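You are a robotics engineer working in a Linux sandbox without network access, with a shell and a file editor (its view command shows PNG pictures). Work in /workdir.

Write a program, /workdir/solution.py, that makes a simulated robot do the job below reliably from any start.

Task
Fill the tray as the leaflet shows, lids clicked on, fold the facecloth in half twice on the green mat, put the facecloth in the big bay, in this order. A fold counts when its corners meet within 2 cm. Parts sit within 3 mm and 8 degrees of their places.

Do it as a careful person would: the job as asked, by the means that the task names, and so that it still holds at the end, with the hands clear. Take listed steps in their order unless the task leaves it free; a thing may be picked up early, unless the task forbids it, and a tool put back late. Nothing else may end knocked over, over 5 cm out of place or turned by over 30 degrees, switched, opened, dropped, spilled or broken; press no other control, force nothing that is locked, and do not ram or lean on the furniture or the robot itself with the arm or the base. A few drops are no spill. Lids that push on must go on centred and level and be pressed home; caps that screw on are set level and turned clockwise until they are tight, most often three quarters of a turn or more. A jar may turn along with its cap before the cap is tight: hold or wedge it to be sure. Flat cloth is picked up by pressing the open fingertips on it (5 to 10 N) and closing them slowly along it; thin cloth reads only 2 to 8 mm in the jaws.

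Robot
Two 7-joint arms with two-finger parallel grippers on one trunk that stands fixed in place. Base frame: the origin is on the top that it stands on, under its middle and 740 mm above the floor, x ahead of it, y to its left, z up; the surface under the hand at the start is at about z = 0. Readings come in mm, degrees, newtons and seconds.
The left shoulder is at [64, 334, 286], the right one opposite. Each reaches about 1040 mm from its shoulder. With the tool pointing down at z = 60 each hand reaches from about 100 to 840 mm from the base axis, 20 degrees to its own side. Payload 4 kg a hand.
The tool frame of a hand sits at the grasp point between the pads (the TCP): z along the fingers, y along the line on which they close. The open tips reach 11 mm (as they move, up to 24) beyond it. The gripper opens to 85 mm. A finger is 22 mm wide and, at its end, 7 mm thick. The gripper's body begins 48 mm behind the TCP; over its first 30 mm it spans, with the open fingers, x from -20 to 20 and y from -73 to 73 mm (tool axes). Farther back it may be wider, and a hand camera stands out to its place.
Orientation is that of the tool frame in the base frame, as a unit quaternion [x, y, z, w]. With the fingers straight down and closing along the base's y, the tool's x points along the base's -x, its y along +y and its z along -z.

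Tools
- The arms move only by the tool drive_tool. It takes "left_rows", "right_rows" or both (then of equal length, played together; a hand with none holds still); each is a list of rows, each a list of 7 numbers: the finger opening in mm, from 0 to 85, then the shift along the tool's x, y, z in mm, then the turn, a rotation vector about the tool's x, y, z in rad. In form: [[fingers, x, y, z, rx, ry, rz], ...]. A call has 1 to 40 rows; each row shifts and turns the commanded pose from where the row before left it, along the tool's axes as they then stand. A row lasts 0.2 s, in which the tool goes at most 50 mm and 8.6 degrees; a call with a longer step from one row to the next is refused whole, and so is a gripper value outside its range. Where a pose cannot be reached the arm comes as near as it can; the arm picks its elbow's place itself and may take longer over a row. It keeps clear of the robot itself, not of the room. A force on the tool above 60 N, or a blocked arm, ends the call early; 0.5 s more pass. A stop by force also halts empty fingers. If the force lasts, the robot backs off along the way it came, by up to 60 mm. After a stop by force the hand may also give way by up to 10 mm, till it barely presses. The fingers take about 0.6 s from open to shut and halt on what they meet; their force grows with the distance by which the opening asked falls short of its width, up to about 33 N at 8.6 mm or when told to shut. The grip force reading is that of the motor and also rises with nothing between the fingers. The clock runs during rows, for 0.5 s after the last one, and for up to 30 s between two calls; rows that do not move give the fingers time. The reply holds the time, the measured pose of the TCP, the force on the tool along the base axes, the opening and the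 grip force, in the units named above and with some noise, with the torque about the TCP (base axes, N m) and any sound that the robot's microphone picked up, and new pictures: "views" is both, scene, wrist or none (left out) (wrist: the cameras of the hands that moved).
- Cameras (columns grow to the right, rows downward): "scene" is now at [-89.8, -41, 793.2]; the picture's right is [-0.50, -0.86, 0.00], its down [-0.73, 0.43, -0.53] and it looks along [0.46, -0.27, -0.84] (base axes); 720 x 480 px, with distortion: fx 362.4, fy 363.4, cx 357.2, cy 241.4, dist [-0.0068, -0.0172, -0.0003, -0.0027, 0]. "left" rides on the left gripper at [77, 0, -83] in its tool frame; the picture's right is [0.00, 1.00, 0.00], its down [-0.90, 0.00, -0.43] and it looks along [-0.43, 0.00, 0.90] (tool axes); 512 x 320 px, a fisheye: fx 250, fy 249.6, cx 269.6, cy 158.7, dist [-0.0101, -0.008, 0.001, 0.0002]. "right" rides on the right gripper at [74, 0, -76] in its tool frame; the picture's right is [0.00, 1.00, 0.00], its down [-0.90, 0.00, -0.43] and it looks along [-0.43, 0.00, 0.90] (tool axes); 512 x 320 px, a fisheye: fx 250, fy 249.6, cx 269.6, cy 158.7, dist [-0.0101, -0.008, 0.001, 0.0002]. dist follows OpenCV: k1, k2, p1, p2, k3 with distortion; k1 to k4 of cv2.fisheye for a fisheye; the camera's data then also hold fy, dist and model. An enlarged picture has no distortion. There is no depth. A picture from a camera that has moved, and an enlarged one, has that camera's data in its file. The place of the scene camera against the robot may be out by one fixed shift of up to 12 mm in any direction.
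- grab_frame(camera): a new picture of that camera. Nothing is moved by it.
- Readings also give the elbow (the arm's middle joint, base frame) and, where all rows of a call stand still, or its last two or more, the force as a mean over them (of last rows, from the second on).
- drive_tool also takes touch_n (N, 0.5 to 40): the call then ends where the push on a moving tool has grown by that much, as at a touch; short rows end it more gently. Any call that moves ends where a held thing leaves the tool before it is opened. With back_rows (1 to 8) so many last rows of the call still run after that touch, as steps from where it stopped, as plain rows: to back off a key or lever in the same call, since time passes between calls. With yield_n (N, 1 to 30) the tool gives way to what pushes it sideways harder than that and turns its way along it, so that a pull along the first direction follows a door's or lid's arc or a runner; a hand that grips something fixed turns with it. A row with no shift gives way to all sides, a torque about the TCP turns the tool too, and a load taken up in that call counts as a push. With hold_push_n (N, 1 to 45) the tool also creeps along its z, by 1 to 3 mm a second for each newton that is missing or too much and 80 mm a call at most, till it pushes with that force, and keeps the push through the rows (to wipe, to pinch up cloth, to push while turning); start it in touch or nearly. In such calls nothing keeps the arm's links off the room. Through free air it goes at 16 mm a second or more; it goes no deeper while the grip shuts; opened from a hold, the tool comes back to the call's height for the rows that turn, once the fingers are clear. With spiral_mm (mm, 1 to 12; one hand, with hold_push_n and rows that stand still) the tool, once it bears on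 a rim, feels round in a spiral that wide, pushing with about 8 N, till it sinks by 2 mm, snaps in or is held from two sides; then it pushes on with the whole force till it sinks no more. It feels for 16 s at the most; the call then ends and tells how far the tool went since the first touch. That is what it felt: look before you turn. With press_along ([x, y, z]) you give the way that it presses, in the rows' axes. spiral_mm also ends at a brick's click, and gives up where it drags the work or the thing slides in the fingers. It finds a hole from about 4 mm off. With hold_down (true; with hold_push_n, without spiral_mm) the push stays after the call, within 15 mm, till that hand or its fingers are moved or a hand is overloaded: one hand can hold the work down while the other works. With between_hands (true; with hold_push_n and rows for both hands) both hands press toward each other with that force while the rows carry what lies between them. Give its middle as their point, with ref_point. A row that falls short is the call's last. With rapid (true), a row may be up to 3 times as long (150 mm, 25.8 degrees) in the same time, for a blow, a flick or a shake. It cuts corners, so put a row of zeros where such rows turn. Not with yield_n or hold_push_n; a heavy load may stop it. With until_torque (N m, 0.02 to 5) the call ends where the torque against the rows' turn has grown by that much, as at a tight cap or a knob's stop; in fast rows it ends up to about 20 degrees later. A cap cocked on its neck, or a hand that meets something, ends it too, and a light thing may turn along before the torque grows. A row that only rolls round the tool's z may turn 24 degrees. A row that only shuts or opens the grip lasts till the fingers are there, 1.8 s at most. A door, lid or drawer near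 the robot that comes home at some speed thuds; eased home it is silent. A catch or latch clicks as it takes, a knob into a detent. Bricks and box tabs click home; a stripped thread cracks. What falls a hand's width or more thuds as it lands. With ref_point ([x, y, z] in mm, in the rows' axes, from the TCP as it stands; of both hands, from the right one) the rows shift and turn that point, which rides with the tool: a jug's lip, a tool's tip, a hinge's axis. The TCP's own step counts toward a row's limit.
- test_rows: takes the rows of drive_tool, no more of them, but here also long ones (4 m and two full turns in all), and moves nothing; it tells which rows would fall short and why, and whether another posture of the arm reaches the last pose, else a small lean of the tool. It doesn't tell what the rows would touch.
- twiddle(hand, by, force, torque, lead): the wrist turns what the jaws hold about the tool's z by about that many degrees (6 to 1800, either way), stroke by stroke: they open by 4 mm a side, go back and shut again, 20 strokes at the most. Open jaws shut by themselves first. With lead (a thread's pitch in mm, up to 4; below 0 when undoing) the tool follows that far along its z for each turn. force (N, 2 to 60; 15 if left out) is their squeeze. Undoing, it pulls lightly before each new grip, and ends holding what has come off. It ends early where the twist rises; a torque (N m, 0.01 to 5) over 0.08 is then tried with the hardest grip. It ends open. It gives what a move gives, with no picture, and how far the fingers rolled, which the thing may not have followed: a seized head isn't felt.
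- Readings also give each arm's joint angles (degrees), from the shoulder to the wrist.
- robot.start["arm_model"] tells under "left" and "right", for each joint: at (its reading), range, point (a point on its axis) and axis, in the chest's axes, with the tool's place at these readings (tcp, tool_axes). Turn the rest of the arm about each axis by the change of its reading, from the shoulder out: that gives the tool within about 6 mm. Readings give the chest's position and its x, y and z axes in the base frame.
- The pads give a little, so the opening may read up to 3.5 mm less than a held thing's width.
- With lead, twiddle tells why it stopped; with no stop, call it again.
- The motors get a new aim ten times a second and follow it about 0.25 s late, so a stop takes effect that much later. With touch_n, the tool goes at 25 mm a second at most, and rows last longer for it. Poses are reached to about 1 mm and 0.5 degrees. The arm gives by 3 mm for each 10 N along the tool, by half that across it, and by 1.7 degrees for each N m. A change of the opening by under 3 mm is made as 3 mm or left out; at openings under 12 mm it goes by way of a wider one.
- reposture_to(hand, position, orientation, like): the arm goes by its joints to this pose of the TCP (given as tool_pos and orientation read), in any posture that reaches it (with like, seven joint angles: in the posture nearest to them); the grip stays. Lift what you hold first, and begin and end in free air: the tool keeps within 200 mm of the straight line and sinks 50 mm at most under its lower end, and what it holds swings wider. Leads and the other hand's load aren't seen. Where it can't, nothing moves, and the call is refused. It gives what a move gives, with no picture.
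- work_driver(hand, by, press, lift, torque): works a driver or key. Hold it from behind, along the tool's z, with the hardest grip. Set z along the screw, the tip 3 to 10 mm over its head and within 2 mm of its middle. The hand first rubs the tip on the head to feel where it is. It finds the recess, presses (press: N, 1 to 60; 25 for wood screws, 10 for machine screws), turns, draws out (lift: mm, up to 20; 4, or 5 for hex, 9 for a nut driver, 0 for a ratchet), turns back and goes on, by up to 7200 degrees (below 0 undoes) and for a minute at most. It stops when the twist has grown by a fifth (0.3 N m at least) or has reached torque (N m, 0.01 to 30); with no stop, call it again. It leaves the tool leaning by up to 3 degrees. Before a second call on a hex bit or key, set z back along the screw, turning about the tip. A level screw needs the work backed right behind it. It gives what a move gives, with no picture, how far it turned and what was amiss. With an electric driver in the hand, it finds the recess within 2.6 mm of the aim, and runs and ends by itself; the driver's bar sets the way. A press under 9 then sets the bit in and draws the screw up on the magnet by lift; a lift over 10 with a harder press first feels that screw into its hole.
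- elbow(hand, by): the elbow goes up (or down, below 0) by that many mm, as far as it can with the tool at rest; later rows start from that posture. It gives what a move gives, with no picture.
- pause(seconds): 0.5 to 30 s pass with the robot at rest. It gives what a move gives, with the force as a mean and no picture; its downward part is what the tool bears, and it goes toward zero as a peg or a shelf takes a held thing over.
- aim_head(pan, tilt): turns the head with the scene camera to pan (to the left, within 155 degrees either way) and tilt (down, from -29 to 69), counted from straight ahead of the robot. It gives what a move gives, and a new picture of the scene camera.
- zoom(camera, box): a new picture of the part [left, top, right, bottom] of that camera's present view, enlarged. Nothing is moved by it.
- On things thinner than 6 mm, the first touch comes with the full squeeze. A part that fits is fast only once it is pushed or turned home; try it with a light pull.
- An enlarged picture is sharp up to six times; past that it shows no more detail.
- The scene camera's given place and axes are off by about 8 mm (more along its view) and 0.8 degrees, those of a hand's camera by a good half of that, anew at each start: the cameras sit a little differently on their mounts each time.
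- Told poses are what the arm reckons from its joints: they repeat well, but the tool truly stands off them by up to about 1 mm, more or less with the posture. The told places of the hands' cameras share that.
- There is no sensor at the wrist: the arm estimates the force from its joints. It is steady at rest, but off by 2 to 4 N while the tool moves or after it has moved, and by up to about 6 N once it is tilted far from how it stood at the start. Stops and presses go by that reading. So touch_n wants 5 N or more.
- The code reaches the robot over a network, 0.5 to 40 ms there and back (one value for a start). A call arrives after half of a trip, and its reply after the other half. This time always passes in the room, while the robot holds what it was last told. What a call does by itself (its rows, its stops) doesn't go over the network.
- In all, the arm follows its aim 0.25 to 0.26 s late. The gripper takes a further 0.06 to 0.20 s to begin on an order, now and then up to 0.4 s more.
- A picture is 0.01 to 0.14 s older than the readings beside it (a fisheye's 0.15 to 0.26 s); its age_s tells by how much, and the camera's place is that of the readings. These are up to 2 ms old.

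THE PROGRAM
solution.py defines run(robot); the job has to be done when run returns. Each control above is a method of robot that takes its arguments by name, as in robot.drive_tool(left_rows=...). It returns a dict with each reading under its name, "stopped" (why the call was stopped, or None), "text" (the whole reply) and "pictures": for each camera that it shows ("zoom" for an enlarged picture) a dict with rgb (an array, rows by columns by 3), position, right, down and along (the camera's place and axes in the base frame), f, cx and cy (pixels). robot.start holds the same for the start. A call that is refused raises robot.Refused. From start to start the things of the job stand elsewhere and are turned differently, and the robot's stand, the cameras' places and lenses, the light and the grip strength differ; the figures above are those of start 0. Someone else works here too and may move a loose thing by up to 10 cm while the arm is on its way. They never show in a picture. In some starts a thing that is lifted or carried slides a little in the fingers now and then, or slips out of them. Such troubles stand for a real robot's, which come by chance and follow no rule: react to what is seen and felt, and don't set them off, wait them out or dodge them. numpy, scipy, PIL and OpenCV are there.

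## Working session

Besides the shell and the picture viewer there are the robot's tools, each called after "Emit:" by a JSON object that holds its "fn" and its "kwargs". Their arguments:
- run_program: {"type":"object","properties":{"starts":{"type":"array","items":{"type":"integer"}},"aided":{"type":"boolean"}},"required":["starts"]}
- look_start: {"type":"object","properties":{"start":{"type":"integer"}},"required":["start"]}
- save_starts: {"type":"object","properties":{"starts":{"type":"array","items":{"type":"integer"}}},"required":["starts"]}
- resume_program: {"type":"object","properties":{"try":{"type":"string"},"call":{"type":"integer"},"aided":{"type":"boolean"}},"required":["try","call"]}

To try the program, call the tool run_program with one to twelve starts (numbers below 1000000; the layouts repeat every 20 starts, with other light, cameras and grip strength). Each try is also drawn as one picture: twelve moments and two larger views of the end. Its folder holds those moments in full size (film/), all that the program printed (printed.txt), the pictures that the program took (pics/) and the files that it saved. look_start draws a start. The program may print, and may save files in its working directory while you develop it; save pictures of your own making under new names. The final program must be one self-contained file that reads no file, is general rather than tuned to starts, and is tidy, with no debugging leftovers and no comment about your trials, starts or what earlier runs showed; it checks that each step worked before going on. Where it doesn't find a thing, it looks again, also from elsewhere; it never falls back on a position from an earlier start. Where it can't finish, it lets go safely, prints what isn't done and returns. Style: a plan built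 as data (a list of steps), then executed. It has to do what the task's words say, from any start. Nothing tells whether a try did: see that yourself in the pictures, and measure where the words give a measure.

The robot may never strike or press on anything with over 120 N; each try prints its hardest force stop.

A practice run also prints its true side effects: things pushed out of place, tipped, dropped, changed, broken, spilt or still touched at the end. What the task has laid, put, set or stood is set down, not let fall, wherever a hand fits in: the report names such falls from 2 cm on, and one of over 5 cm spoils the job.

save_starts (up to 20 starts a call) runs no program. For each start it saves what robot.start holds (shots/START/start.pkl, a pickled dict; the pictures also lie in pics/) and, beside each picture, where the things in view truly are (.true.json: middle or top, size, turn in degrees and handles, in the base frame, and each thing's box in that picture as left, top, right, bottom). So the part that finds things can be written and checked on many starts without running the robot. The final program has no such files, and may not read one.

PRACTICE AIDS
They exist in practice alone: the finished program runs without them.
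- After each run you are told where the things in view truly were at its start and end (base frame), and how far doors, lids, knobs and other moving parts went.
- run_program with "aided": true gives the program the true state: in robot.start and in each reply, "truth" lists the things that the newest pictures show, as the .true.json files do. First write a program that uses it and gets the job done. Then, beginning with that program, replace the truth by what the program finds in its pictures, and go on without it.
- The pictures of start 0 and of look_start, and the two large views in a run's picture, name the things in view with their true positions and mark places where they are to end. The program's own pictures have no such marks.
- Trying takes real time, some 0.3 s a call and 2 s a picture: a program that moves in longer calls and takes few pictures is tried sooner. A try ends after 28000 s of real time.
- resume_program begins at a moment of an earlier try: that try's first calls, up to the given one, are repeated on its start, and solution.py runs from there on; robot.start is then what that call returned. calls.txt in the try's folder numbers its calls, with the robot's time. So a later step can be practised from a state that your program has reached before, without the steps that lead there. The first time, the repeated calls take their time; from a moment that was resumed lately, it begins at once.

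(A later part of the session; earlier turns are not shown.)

```bash
cd /workdir && cat src/e_bench.py
```

```text
# ---------------------------------------------------------------- what stands where

LOOKOUT_HEIGHT = 300.0
SEEN, GLIMPSED = 0.45, 0.32
LOOSE_THINGS = (HOLDER, CASE, LID, BRUSH_CAP, TUBE, BALM, BALM_CAP, SOAP)


class Relief:
    """The height of what stands on the table, each thing widened by a margin."""
    CELL, ORIGIN, CELLS = 3.0, np.array([-400.0, -1200.0]), 600

    def __init__(self, bodies, margin):
        heights = np.zeros((self.CELLS, self.CELLS), np.float32)
        for shape, pose in bodies:
            for solid in shape.solids:
                cells = self.cells(pose @ solid.corners)
                window = tuple(slice(max(low - 1, 0), high + 1) for low, high in zip(cells.min(0), cells.max(0)))
                ground = np.insert(np.stack(np.mgrid[window], -1) * self.CELL + self.ORIGIN, 2, 0, -1)
                entry = solid.entry(pose.inverse @ ground, pose.inverse @ at_height(pose.at, 1e5), -self.CELL / 2)
                heights[window] = np.maximum(heights[window], 1e5 * (1 - entry))
        self.heights = cv2.dilate(heights, disc(round(margin / self.CELL)))

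    def cells(self, points):
        return np.clip(np.rint((points[..., :2] - self.ORIGIN) / self.CELL), 0, self.CELLS - 1).astype(int)

    def lift(self, points):
        """For each row of points, how far it must rise to be above everything."""
        cells = self.cells(points)
        return (self.heights[cells[..., 0], cells[..., 1]] - points[..., 2]).max(-1)


def plan_route(bench, hand, goal, load):
    """Poses that lead to the goal. A load goes round things rather than high over them, and keeps to the tray."""
    start, margin = hand.pose, 9 if load else 18
    relief = Relief(bench.others(MAT), margin)
    cloud = [gripper_shape(round(opening)).crust for opening in {hand.width, max(hand.fingers, hand.width)}]
    cloud = np.vstack([*cloud, hand.wrist.crust[::2], *([load[1] @ load[0].shape.crust] if load else [])])
    shares = np.linspace(0, 1, 49)
    turns = [hand.between(start, goal)[0](share).axes for share in shares]
    vias = (start.at + goal.at) / 2 + grid(160, 80)
    if load:
        vias = np.vstack([vias[len(vias) // 2], bench.poses[TRAY] @ (grid(160, 40) * [1, 0.85, 0] + [100, -25, 0])])
    vias[:, 2] = (start.at[2] + goal.at[2]) / 2
    tracks = []
    for via in vias:
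        bend = np.clip(round(48 * norm(via - start.at) / (norm(via - start.at) + norm(goal.at - via) + 1e-6)), 1, 47)
        tracks.append(np.vstack([np.linspace(start.at, via, bend, endpoint=False), np.linspace(via, goal.at, 49 - bend)]))
    tracks = np.array(tracks)
    lifts = np.transpose([relief.lift(tracks[:, k, None] + cloud @ axes.T) for k, axes in enumerate(turns)]) + margin + 2
    routes = []
    for track, lift in zip(tracks, lifts if load else np.maximum(lifts, 0)):
        steps = np.r_[0, np.linalg.norm(np.diff(track[:, :2], axis=0), axis=1) + start.angle_to(goal) / 48]
        ramps = 1.5 * np.abs(steps.cumsum() - steps.cumsum()[:, None])
        track[:, 2] = (ndimage.maximum_filter1d(track[:, 2] + lift, 3) - ramps).max(1)
        climb = np.abs(np.diff(np.r_[start.at[2], track[:, 2], goal.at[2]])).sum()
        cost = steps.sum() + climb + 20 * max(track[:, 2].max() - max(420, start.at[2], goal.at[2]), 0)
        if load:
            beside_tray = np.any(np.abs(bench.poses[TRAY].inverse @ track)[:, :2] > [90, 150], 1)
            cost += steps @ ((track[:, 2] + (goal @ load[1]).at[2] - goal.at[2]).clip(0) * (1 + 2 * beside_tray)) / 15
        routes.append((cost, track))
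    routes = [[Pose(*entry) for entry in zip(track, turns)] for _, track in sorted(routes, key=lambda r: r[0])[:25]]
    apart = min(hand.gap_to_other(start), hand.gap_to_other(goal)) - 8
    route = next((r for r in routes if all(hand.slack(hand.drawn_in(pose)) > -4 for pose in r[::4])
                  and all(hand.gap_to_other(pose) > apart for pose in r[::-4])), routes[0])
    return [hand.drawn_in(pose) for pose in thinned([start, *route, goal])[1:-1]] + [goal]


def thinned(poses, tolerance=2.0):
    """Leaves out the poses that lie on the straight way between their neighbours."""
    points = np.array([[*pose.at, 0] for pose in poses])
    points[1:, 3] = np.cumsum([a.angle_to(b) for a, b in itertools.pairwise(poses)])
    offsets, span = points - points[0], points[-1] - points[0]
    misses = np.linalg.norm(offsets - np.clip(offsets @ unit(span), 0, norm(span))[:, None] * unit(span), axis=1)
    if misses.max() < tolerance:
        return [poses[0], poses[-1]]
    return thinned(poses[:misses.argmax() + 1]) + thinned(poses[misses.argmax():])[1:]


class Bench:
    """The robot's knowledge of the table: the pose at which each thing was last seen."""

    def __init__(self, rig):
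        self.rig = rig
        self.poses = {MAST: Pose(), ARM_FOOT: Pose(at_height(rig.right.shoulder, 0))}
        self.carriers = {}
        self.open_corners = None

    def note(self, thing, pose):
        """Notes a new pose; what stands in the thing has gone along with it."""
        for rider, carrier in self.carriers.items():
            if carrier is thing:
                self.poses[rider] = pose @ self.poses[thing].inverse @ self.poses[rider]
        self.poses[thing] = pose

    def is_over_tray(self, point):
        return bool(np.all(np.abs(self.poses[TRAY].inverse @ point)[:2] < TRAY.shape.size[:2] / 2))

    def others(self, *without):
        return [(thing.shape, pose) for thing, pose in self.poses.items() if thing not in without]

    def gap(self, shape, pose, without=(), limit=25.0):
        for other in self.others(*without):
            limit = gap_between(shape, pose, *other, limit)
        return limit

    def hand_gap(self, hand, pose, opening, without=(), limit=25.0):
        gripper = gripper_shape(round(opening))
        for shape, spare in ((gripper, 0), (hand.wrist, 2)):
            limit = min(limit + spare, (pose @ shape.corners)[:, 2].min())
            limit = self.gap(shape, pose, without, limit) - spare
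        return limit

    def travel(self, hand, goal, load=None, speed=FAST, rest=2):
        """Takes the hand to a pose past whatever stands between; `load` is a held thing with its pose in the hand."""
        return hand.move(*plan_route(self, hand, goal, load), speed=speed, rest=rest)

    def look_from(self, hand, point, facing=None):
        self.travel(hand, hand.leaned(point, hand.outward(point) if facing is None else facing))
        return hand.look()

    def spot(self, views, thing, middle, reach, ways=None, needed=SEEN):
        """Searches the views for a thing and notes its pose; tells whether it was there."""
        tolerance = max(1.0, thing.shape.radius / 60)
        ways = ways or turned_ways(thing, Pose(), 0, thing.period)
        own = [thing, *(rider for rider, carrier in self.carriers.items() if carrier is thing)]
        likely = (pose for pose in search(views, thing, at_height(middle, 0), reach, ways)
                  if thing is MAT or self.gap(thing.shape, pose.raised(2), own, 0) > -3)
        poses = [refine(views, thing.shape, pose, 4 * tolerance) for pose in itertools.islice(likely, 5)]
        scores = [match(views, thing, pose, tolerance=tolerance, screens=self.others(*own))[0] for pose in poses]
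        log('spot', thing.name, *['%.2f' % s for s in scores], poses and terr(self.rig, thing, poses[np.argmax(scores)]))
        if max(scores, default=0) < needed:
            return False
        self.note(thing, poses[np.argmax(scores)])
        return True


def balance_colours(view, points):
    """Sets the camera's table tint from points of which most lie on the bare table."""
    pixels = view.project(points)
    values = sample(tints(view.rgb), pixels[view.frames(pixels)])
    for radius in (0.15, 0.08, 0.05):
        near = values[np.linalg.norm((values - view.table_tint) * [1, 1, 0.12], axis=1) < radius]
        if len(near) > 20:
            view.table_tint[:] = np.median(near, 0)
    view.memo.clear()


def calibrate(views, tray, tray_known=False):
    """Corrects the camera's mount on the tray; returns the tray's pose and how well the pictures support it."""
    mount, fits = views[0].mount, []
    for shape, depth in itertools.product((TRAY.shape, Shape(*RINGS)), (0, -7, 7, -14, 14)):
        mount[:] = [0, 0, depth, 0, 0, 0]
        pose, _ = fit_mount(views, shape, tray, (24, 16, 8), tray_known)
        fits.append((*fit_mount(views, TRAY.shape, pose, (6, 4, 3, 2, 1, 1), tray_known), mount.copy()))
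    pose, support, mount[:] = max(fits, key=lambda fit: fit[1])
    return pose, support


def find_tray(bench):
    """Finds the tray, and corrects the right camera's mount on its seats."""
    hand = bench.rig.right
    first = hand.outward(hand.pose.at)
    for swing in (0, 30, -30, 60, 90):
        view = bench.look_from(hand, at_height(hand.shoulder + toward(first + swing) * 430, LOOKOUT_HEIGHT + 30))
        if bench.spot([view], TRAY, view.on_level(view.middle, 0), 250):
            middle = bench.poses[TRAY].at
            view = bench.look_from(hand, middle + toward(hand.outward(middle)) * 50 + UP * (LOOKOUT_HEIGHT + 30))
            balance_colours(view, middle + grid(260, 12))
            if bench.spot([view], TRAY, middle, 150):
                break
    else:
        raise StepFailed("the tray was not found")
    for _ in range(3):
        seats, views = bench.poses[TRAY] @ [0, -100, 15], []
        for roll, height in ((0, 170), (100, 160), (95, 110), (0, 100), (-95, 110)):
            hand.move(Pose(seats + UP * height, hand_axes(hand.outward(seats) + roll)), rest=2)
            views.append(hand.look(seats, 115))
        bench.poses[TRAY], support = calibrate(views, bench.poses[TRAY])
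        log('mount', hand.mount, support, bench.poses[TRAY].at, bench.poses[TRAY].yaw, hand.table_tint * 100)
        if support > 0.5:
            return
    raise StepFailed("the tray's seats could not be measured")


def find_leaflet(bench):
    """Finds the leaflet, so that the hands keep clear of it."""
    hand, tray = bench.rig.right, bench.poses[TRAY]
    views, facing_tray = [], turned_ways(LEAFLET, Pose(), tray.yaw - 45, tray.yaw + 45)
    for gaze in (115, 70, 150, 35):
        away = tray.yaw + gaze + 180
        facing = hand.outward(tray.at) + np.clip(wrap(away - hand.outward(tray.at)), -120, 120)
        bench.travel(hand, Pose(tray @ [0, -40, LOOKOUT_HEIGHT], hand_axes(facing, 35, away)))
        views.append(hand.look())
        if len(views) > 1 and bench.spot(views, LEAFLET, tray @ [0, 330, 0], 130 * len(views), facing_tray, 0.36):
            return
    raise StepFailed("the leaflet was not found")


def post_watcher(bench):
    """Sets the left hand where its camera sees the tray's seats from the side, and corrects that camera's mount."""
    hand, tray = bench.rig.left, bench.poses[TRAY]
    seats = tray @ [0, -100, 20]
    gaze = hand.outward(seats)
    for point in ([-270, 120, 170], [-250, 100, 200]):
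        bench.travel(hand, Pose(tray @ point, hand_axes(gaze - 120, -24, gaze)), rest=3)
        views = [hand.look(tray.at, 260), hand.look(seats, 125), hand.look(tray @ [55, -100, 20], 65)]
        balance_colours(views[0], tray @ [260, 0, 0] + grid(150, 10))
        _, support = calibrate(views, tray, tray_known=True)
        log('watcher', hand.mount, support, hand.table_tint * 100, hand.reading('joint angles'))
        if support > 0.4:
            return
    raise StepFailed("the left camera could not be set on the tray")


def survey(bench, facing_change=0):
    hand, tray = bench.rig.right, bench.poses[TRAY]
    lookouts = [tray @ [x, y, LOOKOUT_HEIGHT] for x, y in ((150, 110), (330, 110), (330, -110), (150, -130))]
    return [bench.look_from(hand, point, hand.outward(point) + facing_change) for point in lookouts]


def note_holder(bench, views):
    """The holder's ring is at the end where the toothbrush stands."""
    ways = [bench.poses[HOLDER] @ standing(0, 0, 0, yaw) for yaw in (0, 180)]
    pose = max(ways, key=lambda way: match(views, BRUSH, way @ standing(0, -62, 8), grid(6, 2), 2).max())
    pose = refine(views, HOLDER.shape, pose, 5)
    bench.poses.update({HOLDER: pose, BRUSH: pose @ standing(0, -62, 8), COMB: pose @ standing(0, 27, 8, 90)})
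    bench.carriers.update({BRUSH: HOLDER, COMB: HOLDER})


def find_parts(bench):
    middle = bench.poses[TRAY] @ [250, 20, 0]
    for facing_change in (0, 70, -70):
        views = survey(bench, facing_change)
        missing = [thing for thing in LOOSE_THINGS
                   if thing not in bench.poses and not bench.spot(views, thing, middle, 270 + abs(facing_change))]
        if HOLDER in bench.poses and BRUSH not in bench.poses:
            note_holder(bench, views)
        if not missing:
            return
    raise StepFailed("not found: " + ", ".join(thing.name for thing in missing))


def look_round(bench, point, height, radius):
    """Views of a point from four sides."""
    hand, views = bench.rig.right, []
    hand.fingers = 85.0
    for roll in np.array([130, 45, -45, -130]) * np.copysign(1, hand.roll(hand.pose)):
        facing = hand.outward(point) + roll
        bench.travel(hand, hand.leaned(at_height(point + toward(facing) * 80, height), facing), rest=3)
        views.append(hand.look(point, radius))
    return views


def likeliest_fallen(bench, views, thing, middle, reach):
    """The pose that fits the views best among those that are above the table and not another thing's; or None."""
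    def is_free(pose):
        taken = (place @ shape.middle for shape, place in bench.others(TRAY, MAT))
        return (pose @ thing.shape.corners)[:, 2].min() > -6 and all(norm(pose @ thing.shape.middle - p) > 4 for p in taken)

    spots = paint_spots(views, thing, middle, reach, bench.others(TRAY, MAT))[:4]
    poses = [pose for spot in spots for _, pose in search_tumbled(views, thing, spot) if is_free(pose)]
    return max(poses, key=lambda pose: match(views, thing, pose, tolerance=2, screens=bench.others())[0], default=None)


def find_fallen(bench, thing, last):
    """Looks from all sides for a thing that may lie any way round: from high up, and then from close by."""
    bench.poses.pop(thing, None)
    bench.carriers.pop(thing, None)
    screens, last = bench.others(), at_height(last, 10)
    for reach in (150, 300, 450):
        pose = likeliest_fallen(bench, look_round(bench, last, 200 + reach / 2, reach + 50), thing, last, reach)
        if pose:
            views = look_round(bench, pose @ thing.shape.middle, 150, thing.shape.radius + 25)
            pose = likeliest_fallen(bench, views, thing, pose @ thing.shape.middle, thing.shape.radius + 25)
        if pose:
            pose = refine(views, thing.shape, climb(views, thing, pose, (2, 1), screens)[1], 2, FREE, screens)
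            pose = refine(views, thing.shape, right_way_up(views, thing, pose, screens), 1.5, FREE, screens)
            log('  fallen', thing.name, match(views, thing, pose, screens=screens)[0], terr(bench.rig, thing, pose), bench.poses[TRAY].inverse @ pose @ thing.shape.middle, NCALL[0])
            if match(views, thing, pose, screens=screens)[0] > GLIMPSED:
                bench.poses[thing] = levelled(thing, pose)
                if bench.is_over_tray(pose.at):
                    bench.carriers[thing] = TRAY
                return
    raise StepFailed(f"the {thing.name} was not found again")


def find_again(bench, thing):
    """Looks for a thing that is no longer where it was seen: first as it stood before, then lying any way."""
    hand, last = bench.rig.right, bench.poses[thing]
    if last.tilt < 1 and thing not in bench.carriers:
        facings = [hand.outward(last.at) + roll for roll in (-70, 70)]
        views = [bench.look_from(hand, at_height(last.at + toward(way) * 40, LOOKOUT_HEIGHT), way) for way in facings]
        if bench.spot(views, thing, last.at, 170) or bench.spot(views + survey(bench), thing, last.at, 300):
            return
    if thing is HOLDER:
        raise StepFailed("the brush holder was not found again")
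    find_fallen(bench, thing, last @ thing.shape.middle)


def has_left(bench, view, thing):
    """Whether the view plainly shows the thing's noted place without it."""
    pose = bench.poses[thing]
    points = pose @ thing.shape.cloud[::5]
    screens = bench.others(thing, TRAY)
    shown = tally(view, open_pixels(view)[None], points[unscreened(view, points, screens), None])[1].sum() / len(points)
    return shown > 0.7 and match([view], thing, pose, grid(4, 2), 2, screens).max() < 0.3


def keep_track(bench, view):
    """Finds anew the loose things that this view shows to have been moved; tells whether there were any."""
    moved = [thing for thing in LOOSE_THINGS
             if thing in bench.poses and thing not in bench.carriers and has_left(bench, view, thing)]
    for thing in moved:
        log('  MOVED', thing.name, terr(bench.rig, thing, bench.poses[thing]))
        find_again(bench, thing)
    return bool(moved)
```

```bash
cd /workdir && cat src/f_parts.py; cat dev/common.py
```

```text
# ---------------------------------------------------------------- putting parts in their places

@dataclass(frozen=True)
class Seat:
    """Where a part belongs on another thing, how far it slides in, and whether it clicks home.
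    It may be let go up to `fall` above its place, and may be felt to bear up to `leeway` above it."""
    part: Thing
    base: Thing
    place: Pose
    depth: float
    clicks: bool = False
    fall: float = 0.0
    leeway: float = 2.0

    def goals(self, bench):
        return self.part.alike(bench.poses[self.base] @ self.place)

    def has_part(self, bench):
        """Whether the part was last seen about here, and turned about this way."""
        pairs, middle = itertools.product(self.part.alike(bench.poses[self.part]), self.goals(bench)), self.part.shape.middle
        return any(norm(pose @ middle - goal @ middle) < 15 and pose.angle_to(goal) < 20 for pose, goal in pairs)


@dataclass(frozen=True)
class Stopover(Seat):
    """A place where a part is set down to be gripped anew: it rests like this on one of the spots, turned by a yaw."""
    rest: Pose = Pose()
    yaws: range = range(0, 360, 30)
    spots: tuple = ((0, 0),)

    def goals(self, bench):
        place = bench.poses[TRAY] @ self.place
        return [place @ standing(*spot, 0, yaw) @ self.rest for spot in self.spots for yaw in self.yaws]


def in_big_bay(part, axes=UPRIGHT, yaws=range(0, 360, 30), spots=((0, 0), (-40, -40), (30, 30))):
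    return Stopover(part, TRAY, BIG_BAY, 12, fall=4, leeway=7, rest=part.resting(axes), yaws=yaws, spots=spots)


def stopovers(seat, pose):
    """Where a part at this pose may be set down on its way, each with a cost. It is stood in the big bay, or first
    laid there. A fallen comb is stood on end in its slot, and then tipped over in it."""
    part, spin = seat.part, 90 - heading(pose.axes[2])
    on_side = ON_SIDE @ turn_z(spin if part.girths else spin - wrap(spin, 180))
    lying = in_big_bay(part, on_side, range(60, 121, 15), ((30, 30),))
    if part is not COMB:
        return [(in_big_bay(part), 50 - pose.tilt), *[(lying, 100)] * (pose.tilt > 45)]
    rests = (part.resting(turn([0, np.pi / 4, 0])), 30), (part.resting(ON_END), 40)
    return [(Stopover(part, TRAY, seat.place, seat.depth, leeway=4, rest=rest, yaws=range(0, 360, 180)), cost)
            for rest, cost in rests] + [(lying, 200)]


def opened(grip, spare):
    return min(85.0, max(13.0, grip.width + 2 * spare))


def slant_strain(tool):
    slant = 180 - tool.tilt
    return 0.4 * slant + slant ** 2 / 150 if slant < 72 and abs(tool.axes[2, 1]) < 0.65 else np.inf


def strain(bench, hand, tool, opening, part, room, way=UP):
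    """How awkward a pose of the hand is, coming from this way; infinite where it is out of reach or hits something."""
    if hand.slack(tool.raised(15)) < 5 or hand.gap_to_other(tool, limit=60) < 60:
        return np.inf
    gaps = []
    for distance in (0, 6, 25, 50):
        gaps.append(bench.hand_gap(hand, tool.shifted(way * distance), opening, [part], room if distance else 1))
        if gaps[-1] < -0.5:
            return np.inf
    tightness = 40 * (1 - min(gaps[1:]) / room) ** 2 + 20 * max(0.6 - min(gaps), 0)
    return slant_strain(tool) + tightness + max(abs(hand.roll(tool)) - 60, 0) * 0.05


def release_height(bench, hand, tool, opening, seat):
    """How far above its place the part must be let go for the fingers to have room."""
    return next((h for h in np.arange(0, seat.fall, 0.5)
                 if bench.hand_gap(hand, tool.raised(h), opening, [seat.part], 2) > 1.3), seat.fall)


def plan_putting(bench, hand, seat, grip, held, best=np.inf):
    """The strain and the hand's pose for seating a part that it holds in this way; the pose is None if there is none."""
    choice, opening = None, opened(grip, 2.5)
    for tool in sorted((goal @ held.inverse for goal in seat.goals(bench)), key=lambda pose: abs(hand.roll(pose))):
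        if slant_strain(tool) + 1 < best and hand.slack(tool.raised(15)) >= 5:
            tool = tool.raised(release_height(bench, hand, tool, opening, seat))
            cost = strain(bench, hand, tool, opening, seat.part, 6)
            if cost < best:
                best, choice = cost, tool
    return best, choice


@dataclass
class Taking:
    """How to take a part: the grip, its pose on the part, the hand's pose, its opening and the way that it comes from."""
    grip: Grip
    grasp: Pose
    tool: Pose
    opening: float
    way: np.ndarray


def plan_taking(bench, hand, part, grip, grasp, best=np.inf):
    """The strain and the way to take a part with this grasp, or None; where it is tight, the hand may lean or rise."""
    choice = None
    for square in (pose @ grasp for pose in part.alike(bench.poses[part])):
        tips = square @ Pose((0, 0, tip_reach(grip.width) - 6))
        way = unit(UP - square.axes[:, 1] * square.axes[2, 1])
        for lean in (0, 3, -3, 6, -6, 9, -9, 12, -12) if part.period else (0,):
            leaning = tips @ Pose(axes=turn([np.radians(lean), 0, 0])) @ tips.inverse @ square
            for spare, rise, cost in ((6, 0, 0), (2.5, 0, 14), (2, 3, 25)):
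                tool, opening = leaning.shifted(way * rise), opened(grip, spare + abs(lean) * 0.1)
                cost += 2.5 * abs(lean) + 0.03 * abs(hand.roll(tool) - hand.roll(hand.pose))
                if cost + slant_strain(tool) < best and rise <= grip.rise:
                    cost += strain(bench, hand, tool, opening, part, 10, way)
                    if cost < best:
                        best, choice = cost, Taking(grip, grasp, tool, opening, way)
    return best, choice


def plan_grasp(bench, hand, seat, best=np.inf):
    """The strain and the way to take a part that suits taking and seating it best, or None."""
    part, pose, options, choice = seat.part, bench.poses[seat.part], [], None
    ends, flips = (part.alike(pose), seat.goals(bench)[:2]), {False, bool(part.period)}
    for (rank, grip), flipped, pitch in itertools.product(enumerate(part.grips_at(pose)), flips, range(-140, 141, 4)):
        grasp = grip.pose(pitch, flipped)
        slants = [min(slant_strain(end @ grasp) for end in poses) for poses in ends]
        options.append((6 * rank + sum(slants), 6 * rank, slants[0], grip, grasp))
    for least, cost, least_taking, grip, grasp in sorted(options, key=lambda option: option[0]):
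        if 1.1 * least < best:
            putting, tool = plan_putting(bench, hand, seat, grip, grasp.inverse, best - cost - least_taking)
            if tool:
                effort, taking = plan_taking(bench, hand, part, grip, grasp, best - cost - putting)
                if taking:
                    best, choice = cost + putting + effort, taking
    return best, choice


def choose_target(bench, hand, seat):
    """The part's seat, or a stopover where no grasp suits both ends of the way; None if it cannot be gripped at all."""
    best, choice = np.inf, None
    for target, detour in [(seat, 0), *stopovers(seat, bench.poses[seat.part])]:
        if detour < best and (target is seat or not target.has_part(bench)):
            cost, taking = plan_grasp(bench, hand, target, best - detour)
            log('  plan', round(detour), taking and '%.0f slant %.0f pitch %.0f w %.0f' % (cost, 180 - taking.tool.tilt, 180 - taking.grasp.tilt, taking.grip.width))
            if taking:
                best, choice = cost + detour, target
    return choice


def nudge(bench, hand, part, attempt):
    """Draws a part that lies too tight for the fingers toward open ground with a fingertip."""
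    pose, ways = bench.poses[part], np.array([toward(angle) for angle in range(0, 360, 20)])
    crowding = sum(Relief(bench.others(part, MAT), margin).lift(pose @ part.shape.crust + ways[:, None] * distance)
                   for margin, distance in ((0, 8), (0, 16), (6, 25), (12, 30), (24, 40)))
    way, top = ways[np.argsort(crowding)[attempt]], at_height(pose @ part.shape.middle, top_of(part, pose))
    tool = min((hand.leaned(top + UP * tip_reach(0), facing) for facing in range(0, 360, 15)),
               key=lambda tool: sum(strain(bench, hand, tool.shifted(way * d), 0, part, 6) for d in (0, 25)))
    hand.fingers = 0.0
    bench.travel(hand, tool.raised(25))
    hand.move(tool.raised(-25), speed=SLOW, touch_n=5)
    log('  NUDGE', heading(way), hand.pose.at - tool.at, hand.force)
    hand.shift(way * 25, speed=SLOW, touch_n=8)
    hand.shift(UP * 60, speed=STEADY)
    find_fallen(bench, part, top)


def measure(bench, views, thing, reach, play=ON_TABLE, screens=(), needed=SEEN):
    """Refines a thing's noted pose in close views; tells whether it is still there."""
    pose, screens = bench.poses[thing], [*screens, *bench.others(thing)]
    starts = [pose @ standing(0, 0, 0, yaw) for yaw in ((0, -4, 4) if thing.period and reach > 3 else (0,))]
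    poses = [refine(views, thing.shape, start, reach, play, screens, Pose(pose.at)) for start in starts]
    scores = [match(views[-1:], thing, found, screens=screens)[0] for found in poses]
    log('  measure', thing.name, max(scores), off(poses[np.argmax(scores)], pose), terr(bench.rig, thing, poses[np.argmax(scores)]))
    if max(scores) < needed:
        return False
    bench.note(thing, poses[np.argmax(scores)])
    return True


def close_look(hand, thing, pose, spare=12):
    return hand.look(pose @ thing.shape.middle, thing.shape.radius + spare)


def both_look(rig, thing, pose, spare):
    return [close_look(hand, thing, pose, spare) for hand in (rig.left, rig.right)]


def pose_in_hand(bench, views, part, held):
    """Measures how the part sits in the fingers, starting from how it sat before."""
    tool, screens = views[-1].tool, bench.others()
    pads, expected = tool @ Pose((0, 0, tip_reach(views[-1].opening) - 6)), tool @ held
    slides = grid(16, 2)[:, [0, 2, 1]] @ pads.axes.T
    swung = [pads @ Pose(axes=turn([0, np.radians(a), 0])) @ pads.inverse @ expected for a in range(-30, 31, 3)]
    scores = np.array([match(views, part, pose, slides, 1.5, screens) for pose in swung])
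    which, slide = np.unravel_index(scores.argmax(), scores.shape)
    poses = [refine(views, part.shape, pose, 2, (3, 1, 3, 2, 3, 2), screens, pads)
             for pose in (expected, swung[which].shifted(slides[slide]))]
    kept, slid = (match(views, part, pose, tolerance=0.5, screens=screens)[0] for pose in poses)
    log('  in hand', views[-1].opening, kept, slid, off(pads.inverse @ poses[int(slid > kept + 0.02)], pads.inverse @ expected), terr(bench.rig, part, poses[int(slid > kept + 0.02)]))
    return tool.inverse @ poses[int(slid > kept + 0.02)] if max(kept, slid) > 0.35 else held


def check_hold(hand, grip):
    if hand.width < max(0.8, grip.width - 8.5):
        raise Slipped


def top_of(part, pose):
    return (pose @ part.shape.corners)[:, 2].max()


def take(bench, hand, seat):
    """Grips the part; returns the grip and the part's pose in the hand, or None if that has to be tried anew."""
    part, pose = seat.part, bench.poses[seat.part]
    in_holder = bench.carriers.get(part) is HOLDER
    mark = HOLDER if part is COMB and in_holder else part
    play = LOOSE if (in_holder and part is BRUSH) or np.abs(pose.axes[2]).max() < 0.99999 else ON_TABLE
    needed = SEEN if in_holder or (pose.tilt < 1 and part not in bench.carriers) else GLIMPSED
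    views = []
    for clearance, spare, reach in ((70, 38, 6), (32, 0, 1.5)):
        taking = plan_grasp(bench, hand, seat)[1]
        if taking is None:
            return None
        hand.fingers = min(taking.opening + spare, 85.0)
        rise = max(top_of(part, pose) + clearance - taking.tool.at[2], clearance)
        bench.travel(hand, hand.drawn_in(taking.tool.shifted(taking.way * rise)))
        if keep_track(bench, hand.look()):
            return None
        views.append(close_look(hand, mark, bench.poses[mark]))
        relative = bench.poses[part].inverse @ taking.tool.at
        if not measure(bench, views, mark, reach, play, needed=needed):
            find_again(bench, HOLDER if in_holder else part)
            return None
    above, tool, grip = hand.pose, Pose(bench.poses[part] @ relative, taking.tool.axes), taking.grip
    hand.move(tool, speed=SLOW, touch_n=8)
    if norm(hand.pose.at - tool.at) < 3:
        hand.settle_at(tool, 0.5)
        hand.set_fingers(max(0.0, grip.width - 12), rows=4, rest=2)
        log('  gripped', hand.width, hand.force)
        if max(0.8, grip.width - 8.5) < hand.width < grip.width + 5:
            del bench.poses[part]
            bench.carriers.pop(part, None)
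            return grip, taking.grasp.inverse
        hand.set_fingers(taking.opening)
    log('  MISSED', hand.pose.at - tool.at, hand.width)
    hand.move(above, speed=STEADY)
    if needed == GLIMPSED:
        find_again(bench, part)
    return None


def track_tray(bench, screens=()):
    """Measures the tray, which is loose, with both cameras; tells whether it is about where it was."""
    rig, last = bench.rig, bench.poses[TRAY]
    views = [hand.look(last @ [0, -100, 20], 125) for hand in (rig.right, rig.left)]
    hidden_by = [*screens, *bench.others(TRAY)]
    turned = [last @ standing(0, -100) @ standing(0, 0, 0, yaw) @ standing(0, 100) for yaw in (0, -2, 2)]
    scores = np.array([match(views, TRAY, pose, grid(12, 1), 1.2, hidden_by) for pose in turned])
    which, slide = np.unravel_index(scores.argmax(), scores.shape)
    bench.note(TRAY, turned[which].shifted(grid(12, 1)[slide]))
    found = measure(bench, views, TRAY, 1.5, screens=screens)
    log('  tray', scores.max(), off(bench.poses[TRAY], last))
    if found and norm(bench.poses[TRAY].at - last.at) < 4:
        return True
    if not bench.spot([rig.left.look(last.at, 300), rig.right.look()], TRAY, last.at, 130):
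        raise StepFailed("the tray was not found again")
    return False


def slide_in(hand, seat, tool, fall, feel_round):
    """Lowers the part into its seat by feel; tells whether it went all the way."""
    def short():
        return hand.pose.at[2] - tool.at[2] - fall > seat.leeway

    clicks = hand.rig.clicks
    hand.settle_at(tool.raised(seat.depth + 5), 0.3)
    for force in (7, 9, 12):
        reply = hand.move(tool.raised(fall or -0.4 * force), speed=SLOW, touch_n=force)
        log('  down', bool(reply["stopped"]), fall, hand.pose.at - tool.at, hand.force, hand.rig.clicks - clicks)
        if not short():
            break
    if short() and feel_round:
        hand.press_down(10, 3, spiral_mm=2)
        log('  SPIRAL', hand.pose.at - tool.at, hand.force)
    for force in (14, 27):
        if seat.clicks and hand.rig.clicks == clicks and not short():
            hand.move(tool.raised(-0.4 * force), speed=SLOW, touch_n=force)
            log('  press', hand.pose.at - tool.at, hand.force, hand.rig.clicks - clicks)
    return not short()


def put(bench, hand, seat, grip, held):
    """Carries the held part to its seat, or to the big bay if the seat does not suit, and lets it go there."""
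    part = seat.part
    for attempt in range(8):
        check_hold(hand, grip)
        tool = plan_putting(bench, hand, seat, grip, held)[1] if attempt != 5 else None
        for axes in (UPRIGHT, (hand.pose @ held).axes):
            if tool is None:
                seat = in_big_bay(part, axes)
                tool = plan_putting(bench, hand, seat, grip, held)[1]
        if tool is None:
            break
        bench.travel(hand, tool.raised(seat.depth + 12), (part, held), CARRYING)
        check_hold(hand, grip)
        views = both_look(bench.rig, part, hand.pose.raised(-10) @ held, 25)
        held = pose_in_hand(bench, views, part, held)
        load = [(part.shape, hand.pose @ held)]
        if not track_tray(bench, load) or (
                seat.base is not TRAY and not measure(bench, views[::-1], seat.base, 1.5, IN_SEAT, load, GLIMPSED)):
            continue
        aimed = min((goal @ held.inverse for goal in seat.goals(bench)),
                    key=lambda pose: tool.angle_to(pose) + 99 * (norm(pose.at - tool.at) > 28))
        if aimed.angle_to(tool) > 12 or plan_putting(bench, hand, seat, grip, held)[1] is None:
            continue
        if slide_in(hand, seat, aimed, release_height(bench, hand, aimed, opened(grip, 2.5), seat), attempt > 1):
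            check_hold(hand, grip)
            bench.poses[part], bench.carriers[part] = aimed @ held, TRAY
            hand.set_fingers(opened(grip, 2.5), rows=2)
            hand.shift(UP * (top_of(part, aimed @ held) - aimed.at[2] + 39), speed=STEADY)
            return
        hand.move(aimed.raised(seat.depth + 12), speed=SLOW)
    raise StepFailed(f"the {part.name} could not be set down")


def is_seated(bench, hand, seat):
    """Looks whether the part sits in its place."""
    part = seat.part
    if not seat.has_part(bench):
        return False
    hand.shift(UP * 45, fingers=60, rest=2)
    if not measure(bench, both_look(bench.rig, part, bench.poses[part], 15), part, 2.5, LOOSE, needed=GLIMPSED):
        return False
    pose = bench.poses[part]
    goal = min(seat.goals(bench), key=pose.angle_to)
    log('  seated', off(pose, goal))
    return norm(pose @ part.shape.middle - goal @ part.shape.middle) < 2.4 and (
        pose.angle_to(goal) if part.period else pose.tilt) < 6


def put_in_place(bench, seat):
    """Seats a part. A lid counts as home when it has clicked; any other part when the pictures show it in place."""
    rig, hand, part = bench.rig, bench.rig.right, seat.part
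    if part not in bench.poses:
        find_fallen(bench, part, hand.pose.at)
    for attempt in range(10):
        log(part.name, NCALL[0], bench.rig.readings['t'])
        target = choose_target(bench, hand, seat)
        if target is None:
            nudge(bench, hand, part, attempt)
            continue
        taken = take(bench, hand, target)
        if taken:
            clicks = rig.clicks
            try:
                put(bench, hand, target, *taken)
            except Slipped:
                log('  SLIPPED', NCALL[0], bench.poses[TRAY].inverse @ hand.pose.at, truth(bench.rig, part.name))
                hand.shift(UP * 60, speed=CARRYING, fingers=opened(taken[0], 2.5))
                find_fallen(bench, part, hand.pose.at)
                continue
            if not seat.has_part(bench):
                find_fallen(bench, part, bench.poses[part].at)
            elif is_seated(bench, hand, seat) or (seat.clicks and rig.clicks > clicks):
                return
    raise StepFailed(f"the {part.name} does not sit in its place")


def check_tray(bench):
    """Looks down on the tray: where it stands now, and whether all that was seated in it is still there."""
    hand, tray = bench.rig.right, bench.poses[TRAY]
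    hand.fingers = 85.0
    views = [bench.look_from(hand, tray @ [x, y, LOOKOUT_HEIGHT], tray.yaw + facing)
             for x, y, facing in ((20, -90, -50), (40, 0, 40))]
    if not bench.spot(views, TRAY, tray.at, 130, turned_ways(TRAY, Pose(), tray.yaw - 25, tray.yaw + 25)):
        raise StepFailed("the tray was not found again")
    for seat in SEATS:
        log('  check', seat.part.name, *[match([v], seat.part, bench.poses[seat.part], grid(4, 2), 2, bench.others(seat.part, TRAY)).max() for v in views])
        if all(has_left(bench, view, seat.part) for view in views):
            raise StepFailed(f"the {seat.part.name} has left its place")


SEATS = [
    Seat(CASE, TRAY, standing(-48, -120, 8), 7),
    Seat(SOAP, CASE, standing(0, 0, 4), 15, fall=9),
    Seat(LID, CASE, standing(0, 0, 10), 17, clicks=True, leeway=6),
    Seat(COMB, TRAY, standing(-44, -57, 8), 12),
    Seat(BRUSH, TRAY, standing(72, -66, 8), 26),
    Seat(BRUSH_CAP, BRUSH, standing(0, 0, 60), 59, clicks=True, leeway=6),
    Seat(TUBE, TRAY, standing(72, -132, 8), 14),
    Seat(BALM, TRAY, standing(30, -100, 8), 12),
    Seat(BALM_CAP, BALM, standing(0, 0, 34), 18, clicks=True, leeway=6),
]

# ---- dev only
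import re,pickle,time,traceback
np.set_printoptions(precision=1,suppress=True,linewidth=200)
def log(*a):
    with open('log.txt','a') as f: print(re.sub(r'(?<=\S) +',' ',' '.join(str(round(x,2) if isinstance(x,float) else x) for x in a)).replace('[ ','[').replace(' ]',']'),file=f)
def uv(u,v,z=0): return np.array([(u+v)*.70711,(v-u)*.70711,z])
def touv(p): p=np.asarray(p,float); return np.stack([(p[...,0]-p[...,1])*.70711,(p[...,0]+p[...,1])*.70711,p[...,2]],-1)
NCALL=[0]; CAP=[1e9]; T0=time.time()
_call=Rig.call
def _dcall(self,name,**a):
    NCALL[0]+=1
    if time.time()-T0>CAP[0]: raise TimeoutError
    r=_call(self,name,**a)
    if r['stopped'] and 'as much as was asked' not in r['stopped']: log('  STOP',NCALL[0],r['stopped'])
    for k in r:
        if k not in ('stopped','text','t','truth','pictures','chest position','chest axes','head pan, tilt') and not k.startswith(('left_','right_')) and 'joints allow' not in k and 'so far' not in k and 'stopped in' not in k and 'as much as was asked' not in str(r[k]) and name not in ('test_rows','zoom','grab_frame'): log('  #',NCALL[0],k,':',r[k])
    return r
Rig.call=_dcall
_look=Hand.look
def _dlook(self,*a,**k):
    v=_look(self,*a,**k); v.n=NCALL[0]
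    with open('views.pkl','ab') as f:
        pickle.dump(dict(n=v.n,side=self.side,f=v.f,middle=v.middle,told_eye=v.told_eye,told_axes=v.told_axes,mount=v.mount.copy(),table_tint=v.table_tint.copy(),tool=(v.tool.at,v.tool.axes),opening=v.opening,other=[(h.pose.at,h.pose.axes,h.width,h.camera.at) for h in (self.rig.left,self.rig.right) if h is not self][0],truth=self.rig.readings.get('truth'),args=a,tag=TAG[0]),f)
    return v
Hand.look=_dlook
TAG=['']
def truth(rig,n):
    for t in rig.readings.get('truth') or []:
        if t['name']==n: return t
def tcloth(rig,tag=''):
    t=truth(rig,'facecloth')
    if t: log('  cloth',tag,NCALL[0],rig.readings['t'],touv(t['own_corners']).round().astype(int).tolist(),t['lies_open'],t['top_z'],'w',rig.left.width,rig.right.width)
    return t and np.array(t['own_corners'])
import os
START=int(os.getcwd().split('start')[-1].split('_')[0]) if 'start' in os.getcwd() else -1
def off(a,b): return 'd%s r%s'%(a.at-b.at,np.degrees(Rotation.from_matrix(a.axes@b.axes.T).as_rotvec()))
def terr(rig,thing,pose):
    t=truth(rig,thing.name)
    if not t: return 'TRUE ?'
    return 'TRUE%s yaw %.0f tilt %s/%.0f'%(pose@thing.shape.middle-(t.get('centre') or t['top']),wrap(pose.yaw-t['yaw'],thing.period or 1e-3),t.get('tilt'),pose.tilt)
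def save(bench,tag):
    r=bench.rig
    with open('state.pkl','ab') as f: pickle.dump(dict(tag=tag,n=NCALL[0],carriers={a.name:b.name for a,b in bench.carriers.items()},t=r.readings['t'],poses={k.name:(p.at,p.axes) for k,p in bench.poses.items()},hands=[(h.mount,h.table_tint,h.fingers) for h in (r.left,r.right)]),f)
def cloth_truth(bench):
    t=truth(bench.rig,'facecloth')
    if not t: return 'n%d'%NCALL[0]
    c=bench.poses[MAT].inverse@np.array(t['own_corners']); D=np.linalg.norm(c-np.roll(c,-1,0),axis=1)
    g=' '.join('%s%d:%.0f'%(h.side[0],np.argmin(d),d.min()) for h in (bench.rig.left,bench.rig.right) if h.fingers==0 for d in [np.linalg.norm(c-fingertips(bench,h),axis=1)])
    return 'n%d T%s D%s open %s top %s %s'%(NCALL[0],str(c.round().astype(int).tolist()).replace(' ',''),D.round().astype(int),t['lies_open'],t['top_z'],g)
def show_spread(bench,s):
    return 'area %.2f '%(s.area/9e4)+' '.join('(%.0f,%.0f|%.1f)'%(*t.at[:2],t.squareness) for t in s.tips)+' '+cloth_truth(bench)

def begin(robot):
    """A bench for a fresh or a resumed try."""
    import base64,zlib,types
    if robot.start['t']<0.5:
        first=dict(robot.start); first['pictures']={k:{a:b for a,b in p.items() if a!='rgb'} for k,p in first['pictures'].items()}
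        pickle.dump(first,open('first.pkl','wb')); return Bench(Rig(robot))
    first,states=pickle.loads(zlib.decompress(base64.b64decode(SAVED)))[START]
    pickle.dump(first,open('first.pkl','wb'))
    for p in first['pictures'].values(): p['rgb']=np.random.randint(0,255,(320,512,3)).astype(np.uint8)
    rig=Rig(types.SimpleNamespace(start=first)); rig.robot=robot; rig.readings.update(robot.start); bench=Bench(rig)
    states=[s for s in states if s['t']<=robot.start['t']+.01]; st=states[-1]
    with open('state.pkl','ab') as f:
        for s in states: pickle.dump(s,f)
    ALL={t.name:t for t in globals().values() if isinstance(t,Thing)}
    bench.poses.update({ALL[k]:Pose(*v) for k,v in st['poses'].items()}); bench.carriers={ALL[a]:ALL[b] for a,b in st.get('carriers',{}).items()}
    for h,(m,t,f) in zip((rig.left,rig.right),st['hands']): h.mount[:]=m; h.table_tint[:]=t; h.fingers=0.0 if h.width<10 else min(h.width,85.0)
    log('RESUMED',st['tag'],st['t'],robot.start['t'],os.getcwd())
    return bench
def true_scene(bench):
    bench.poses[MAT]=standing(173,-251,0,-45); bench.poses[TRAY]=standing(400,-484,0,-45)

def peek(bench,point,radius,name=''):
    """scene zoom round a point of the mat's frame"""
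    rig=bench.rig; c=pickle.load(open('first.pkl','rb'))['pictures']['scene']
    L=(bench.poses[MAT]@point-c['position'])@camera_axes(c); m=L[:2]/L[2]*c['f']+[c['cx'],c['cy']]; h=max(c['f']*radius/L[2],20)
    m=np.clip(m,[1.5*h,h],[720-1.5*h,480-h])
    im=rig.call('zoom',camera='scene',box=[int(v) for v in (m[0]-1.5*h,m[1]-h,m[0]+1.5*h,m[1]+h)])['pictures']['zoom']['rgb']
    with open('views.pkl','ab') as f: pickle.dump(dict(side='scene'),f)
    cv2.imwrite('p%03d%s.png'%(NCALL[0],name),np.asarray(im,np.uint8)[:,:,::-1])
def snap(bench,hand,point,radius,name=''):
    v=hand.look(bench.poses[MAT]@point,radius); cv2.imwrite('p%03d%s.png'%(NCALL[0],name),v.rgb[:,:,::-1]); return v
def true_gap(bench):
    t=truth(bench.rig,'facecloth')
    if not t: return 'n%d'%NCALL[0]
    c=np.array(t['own_corners'])[:,:2]; return 'true %s n%d'%(np.sort([norm(a-b) for a,b in itertools.combinations(c,2)]).round().astype(int),NCALL[0])
```

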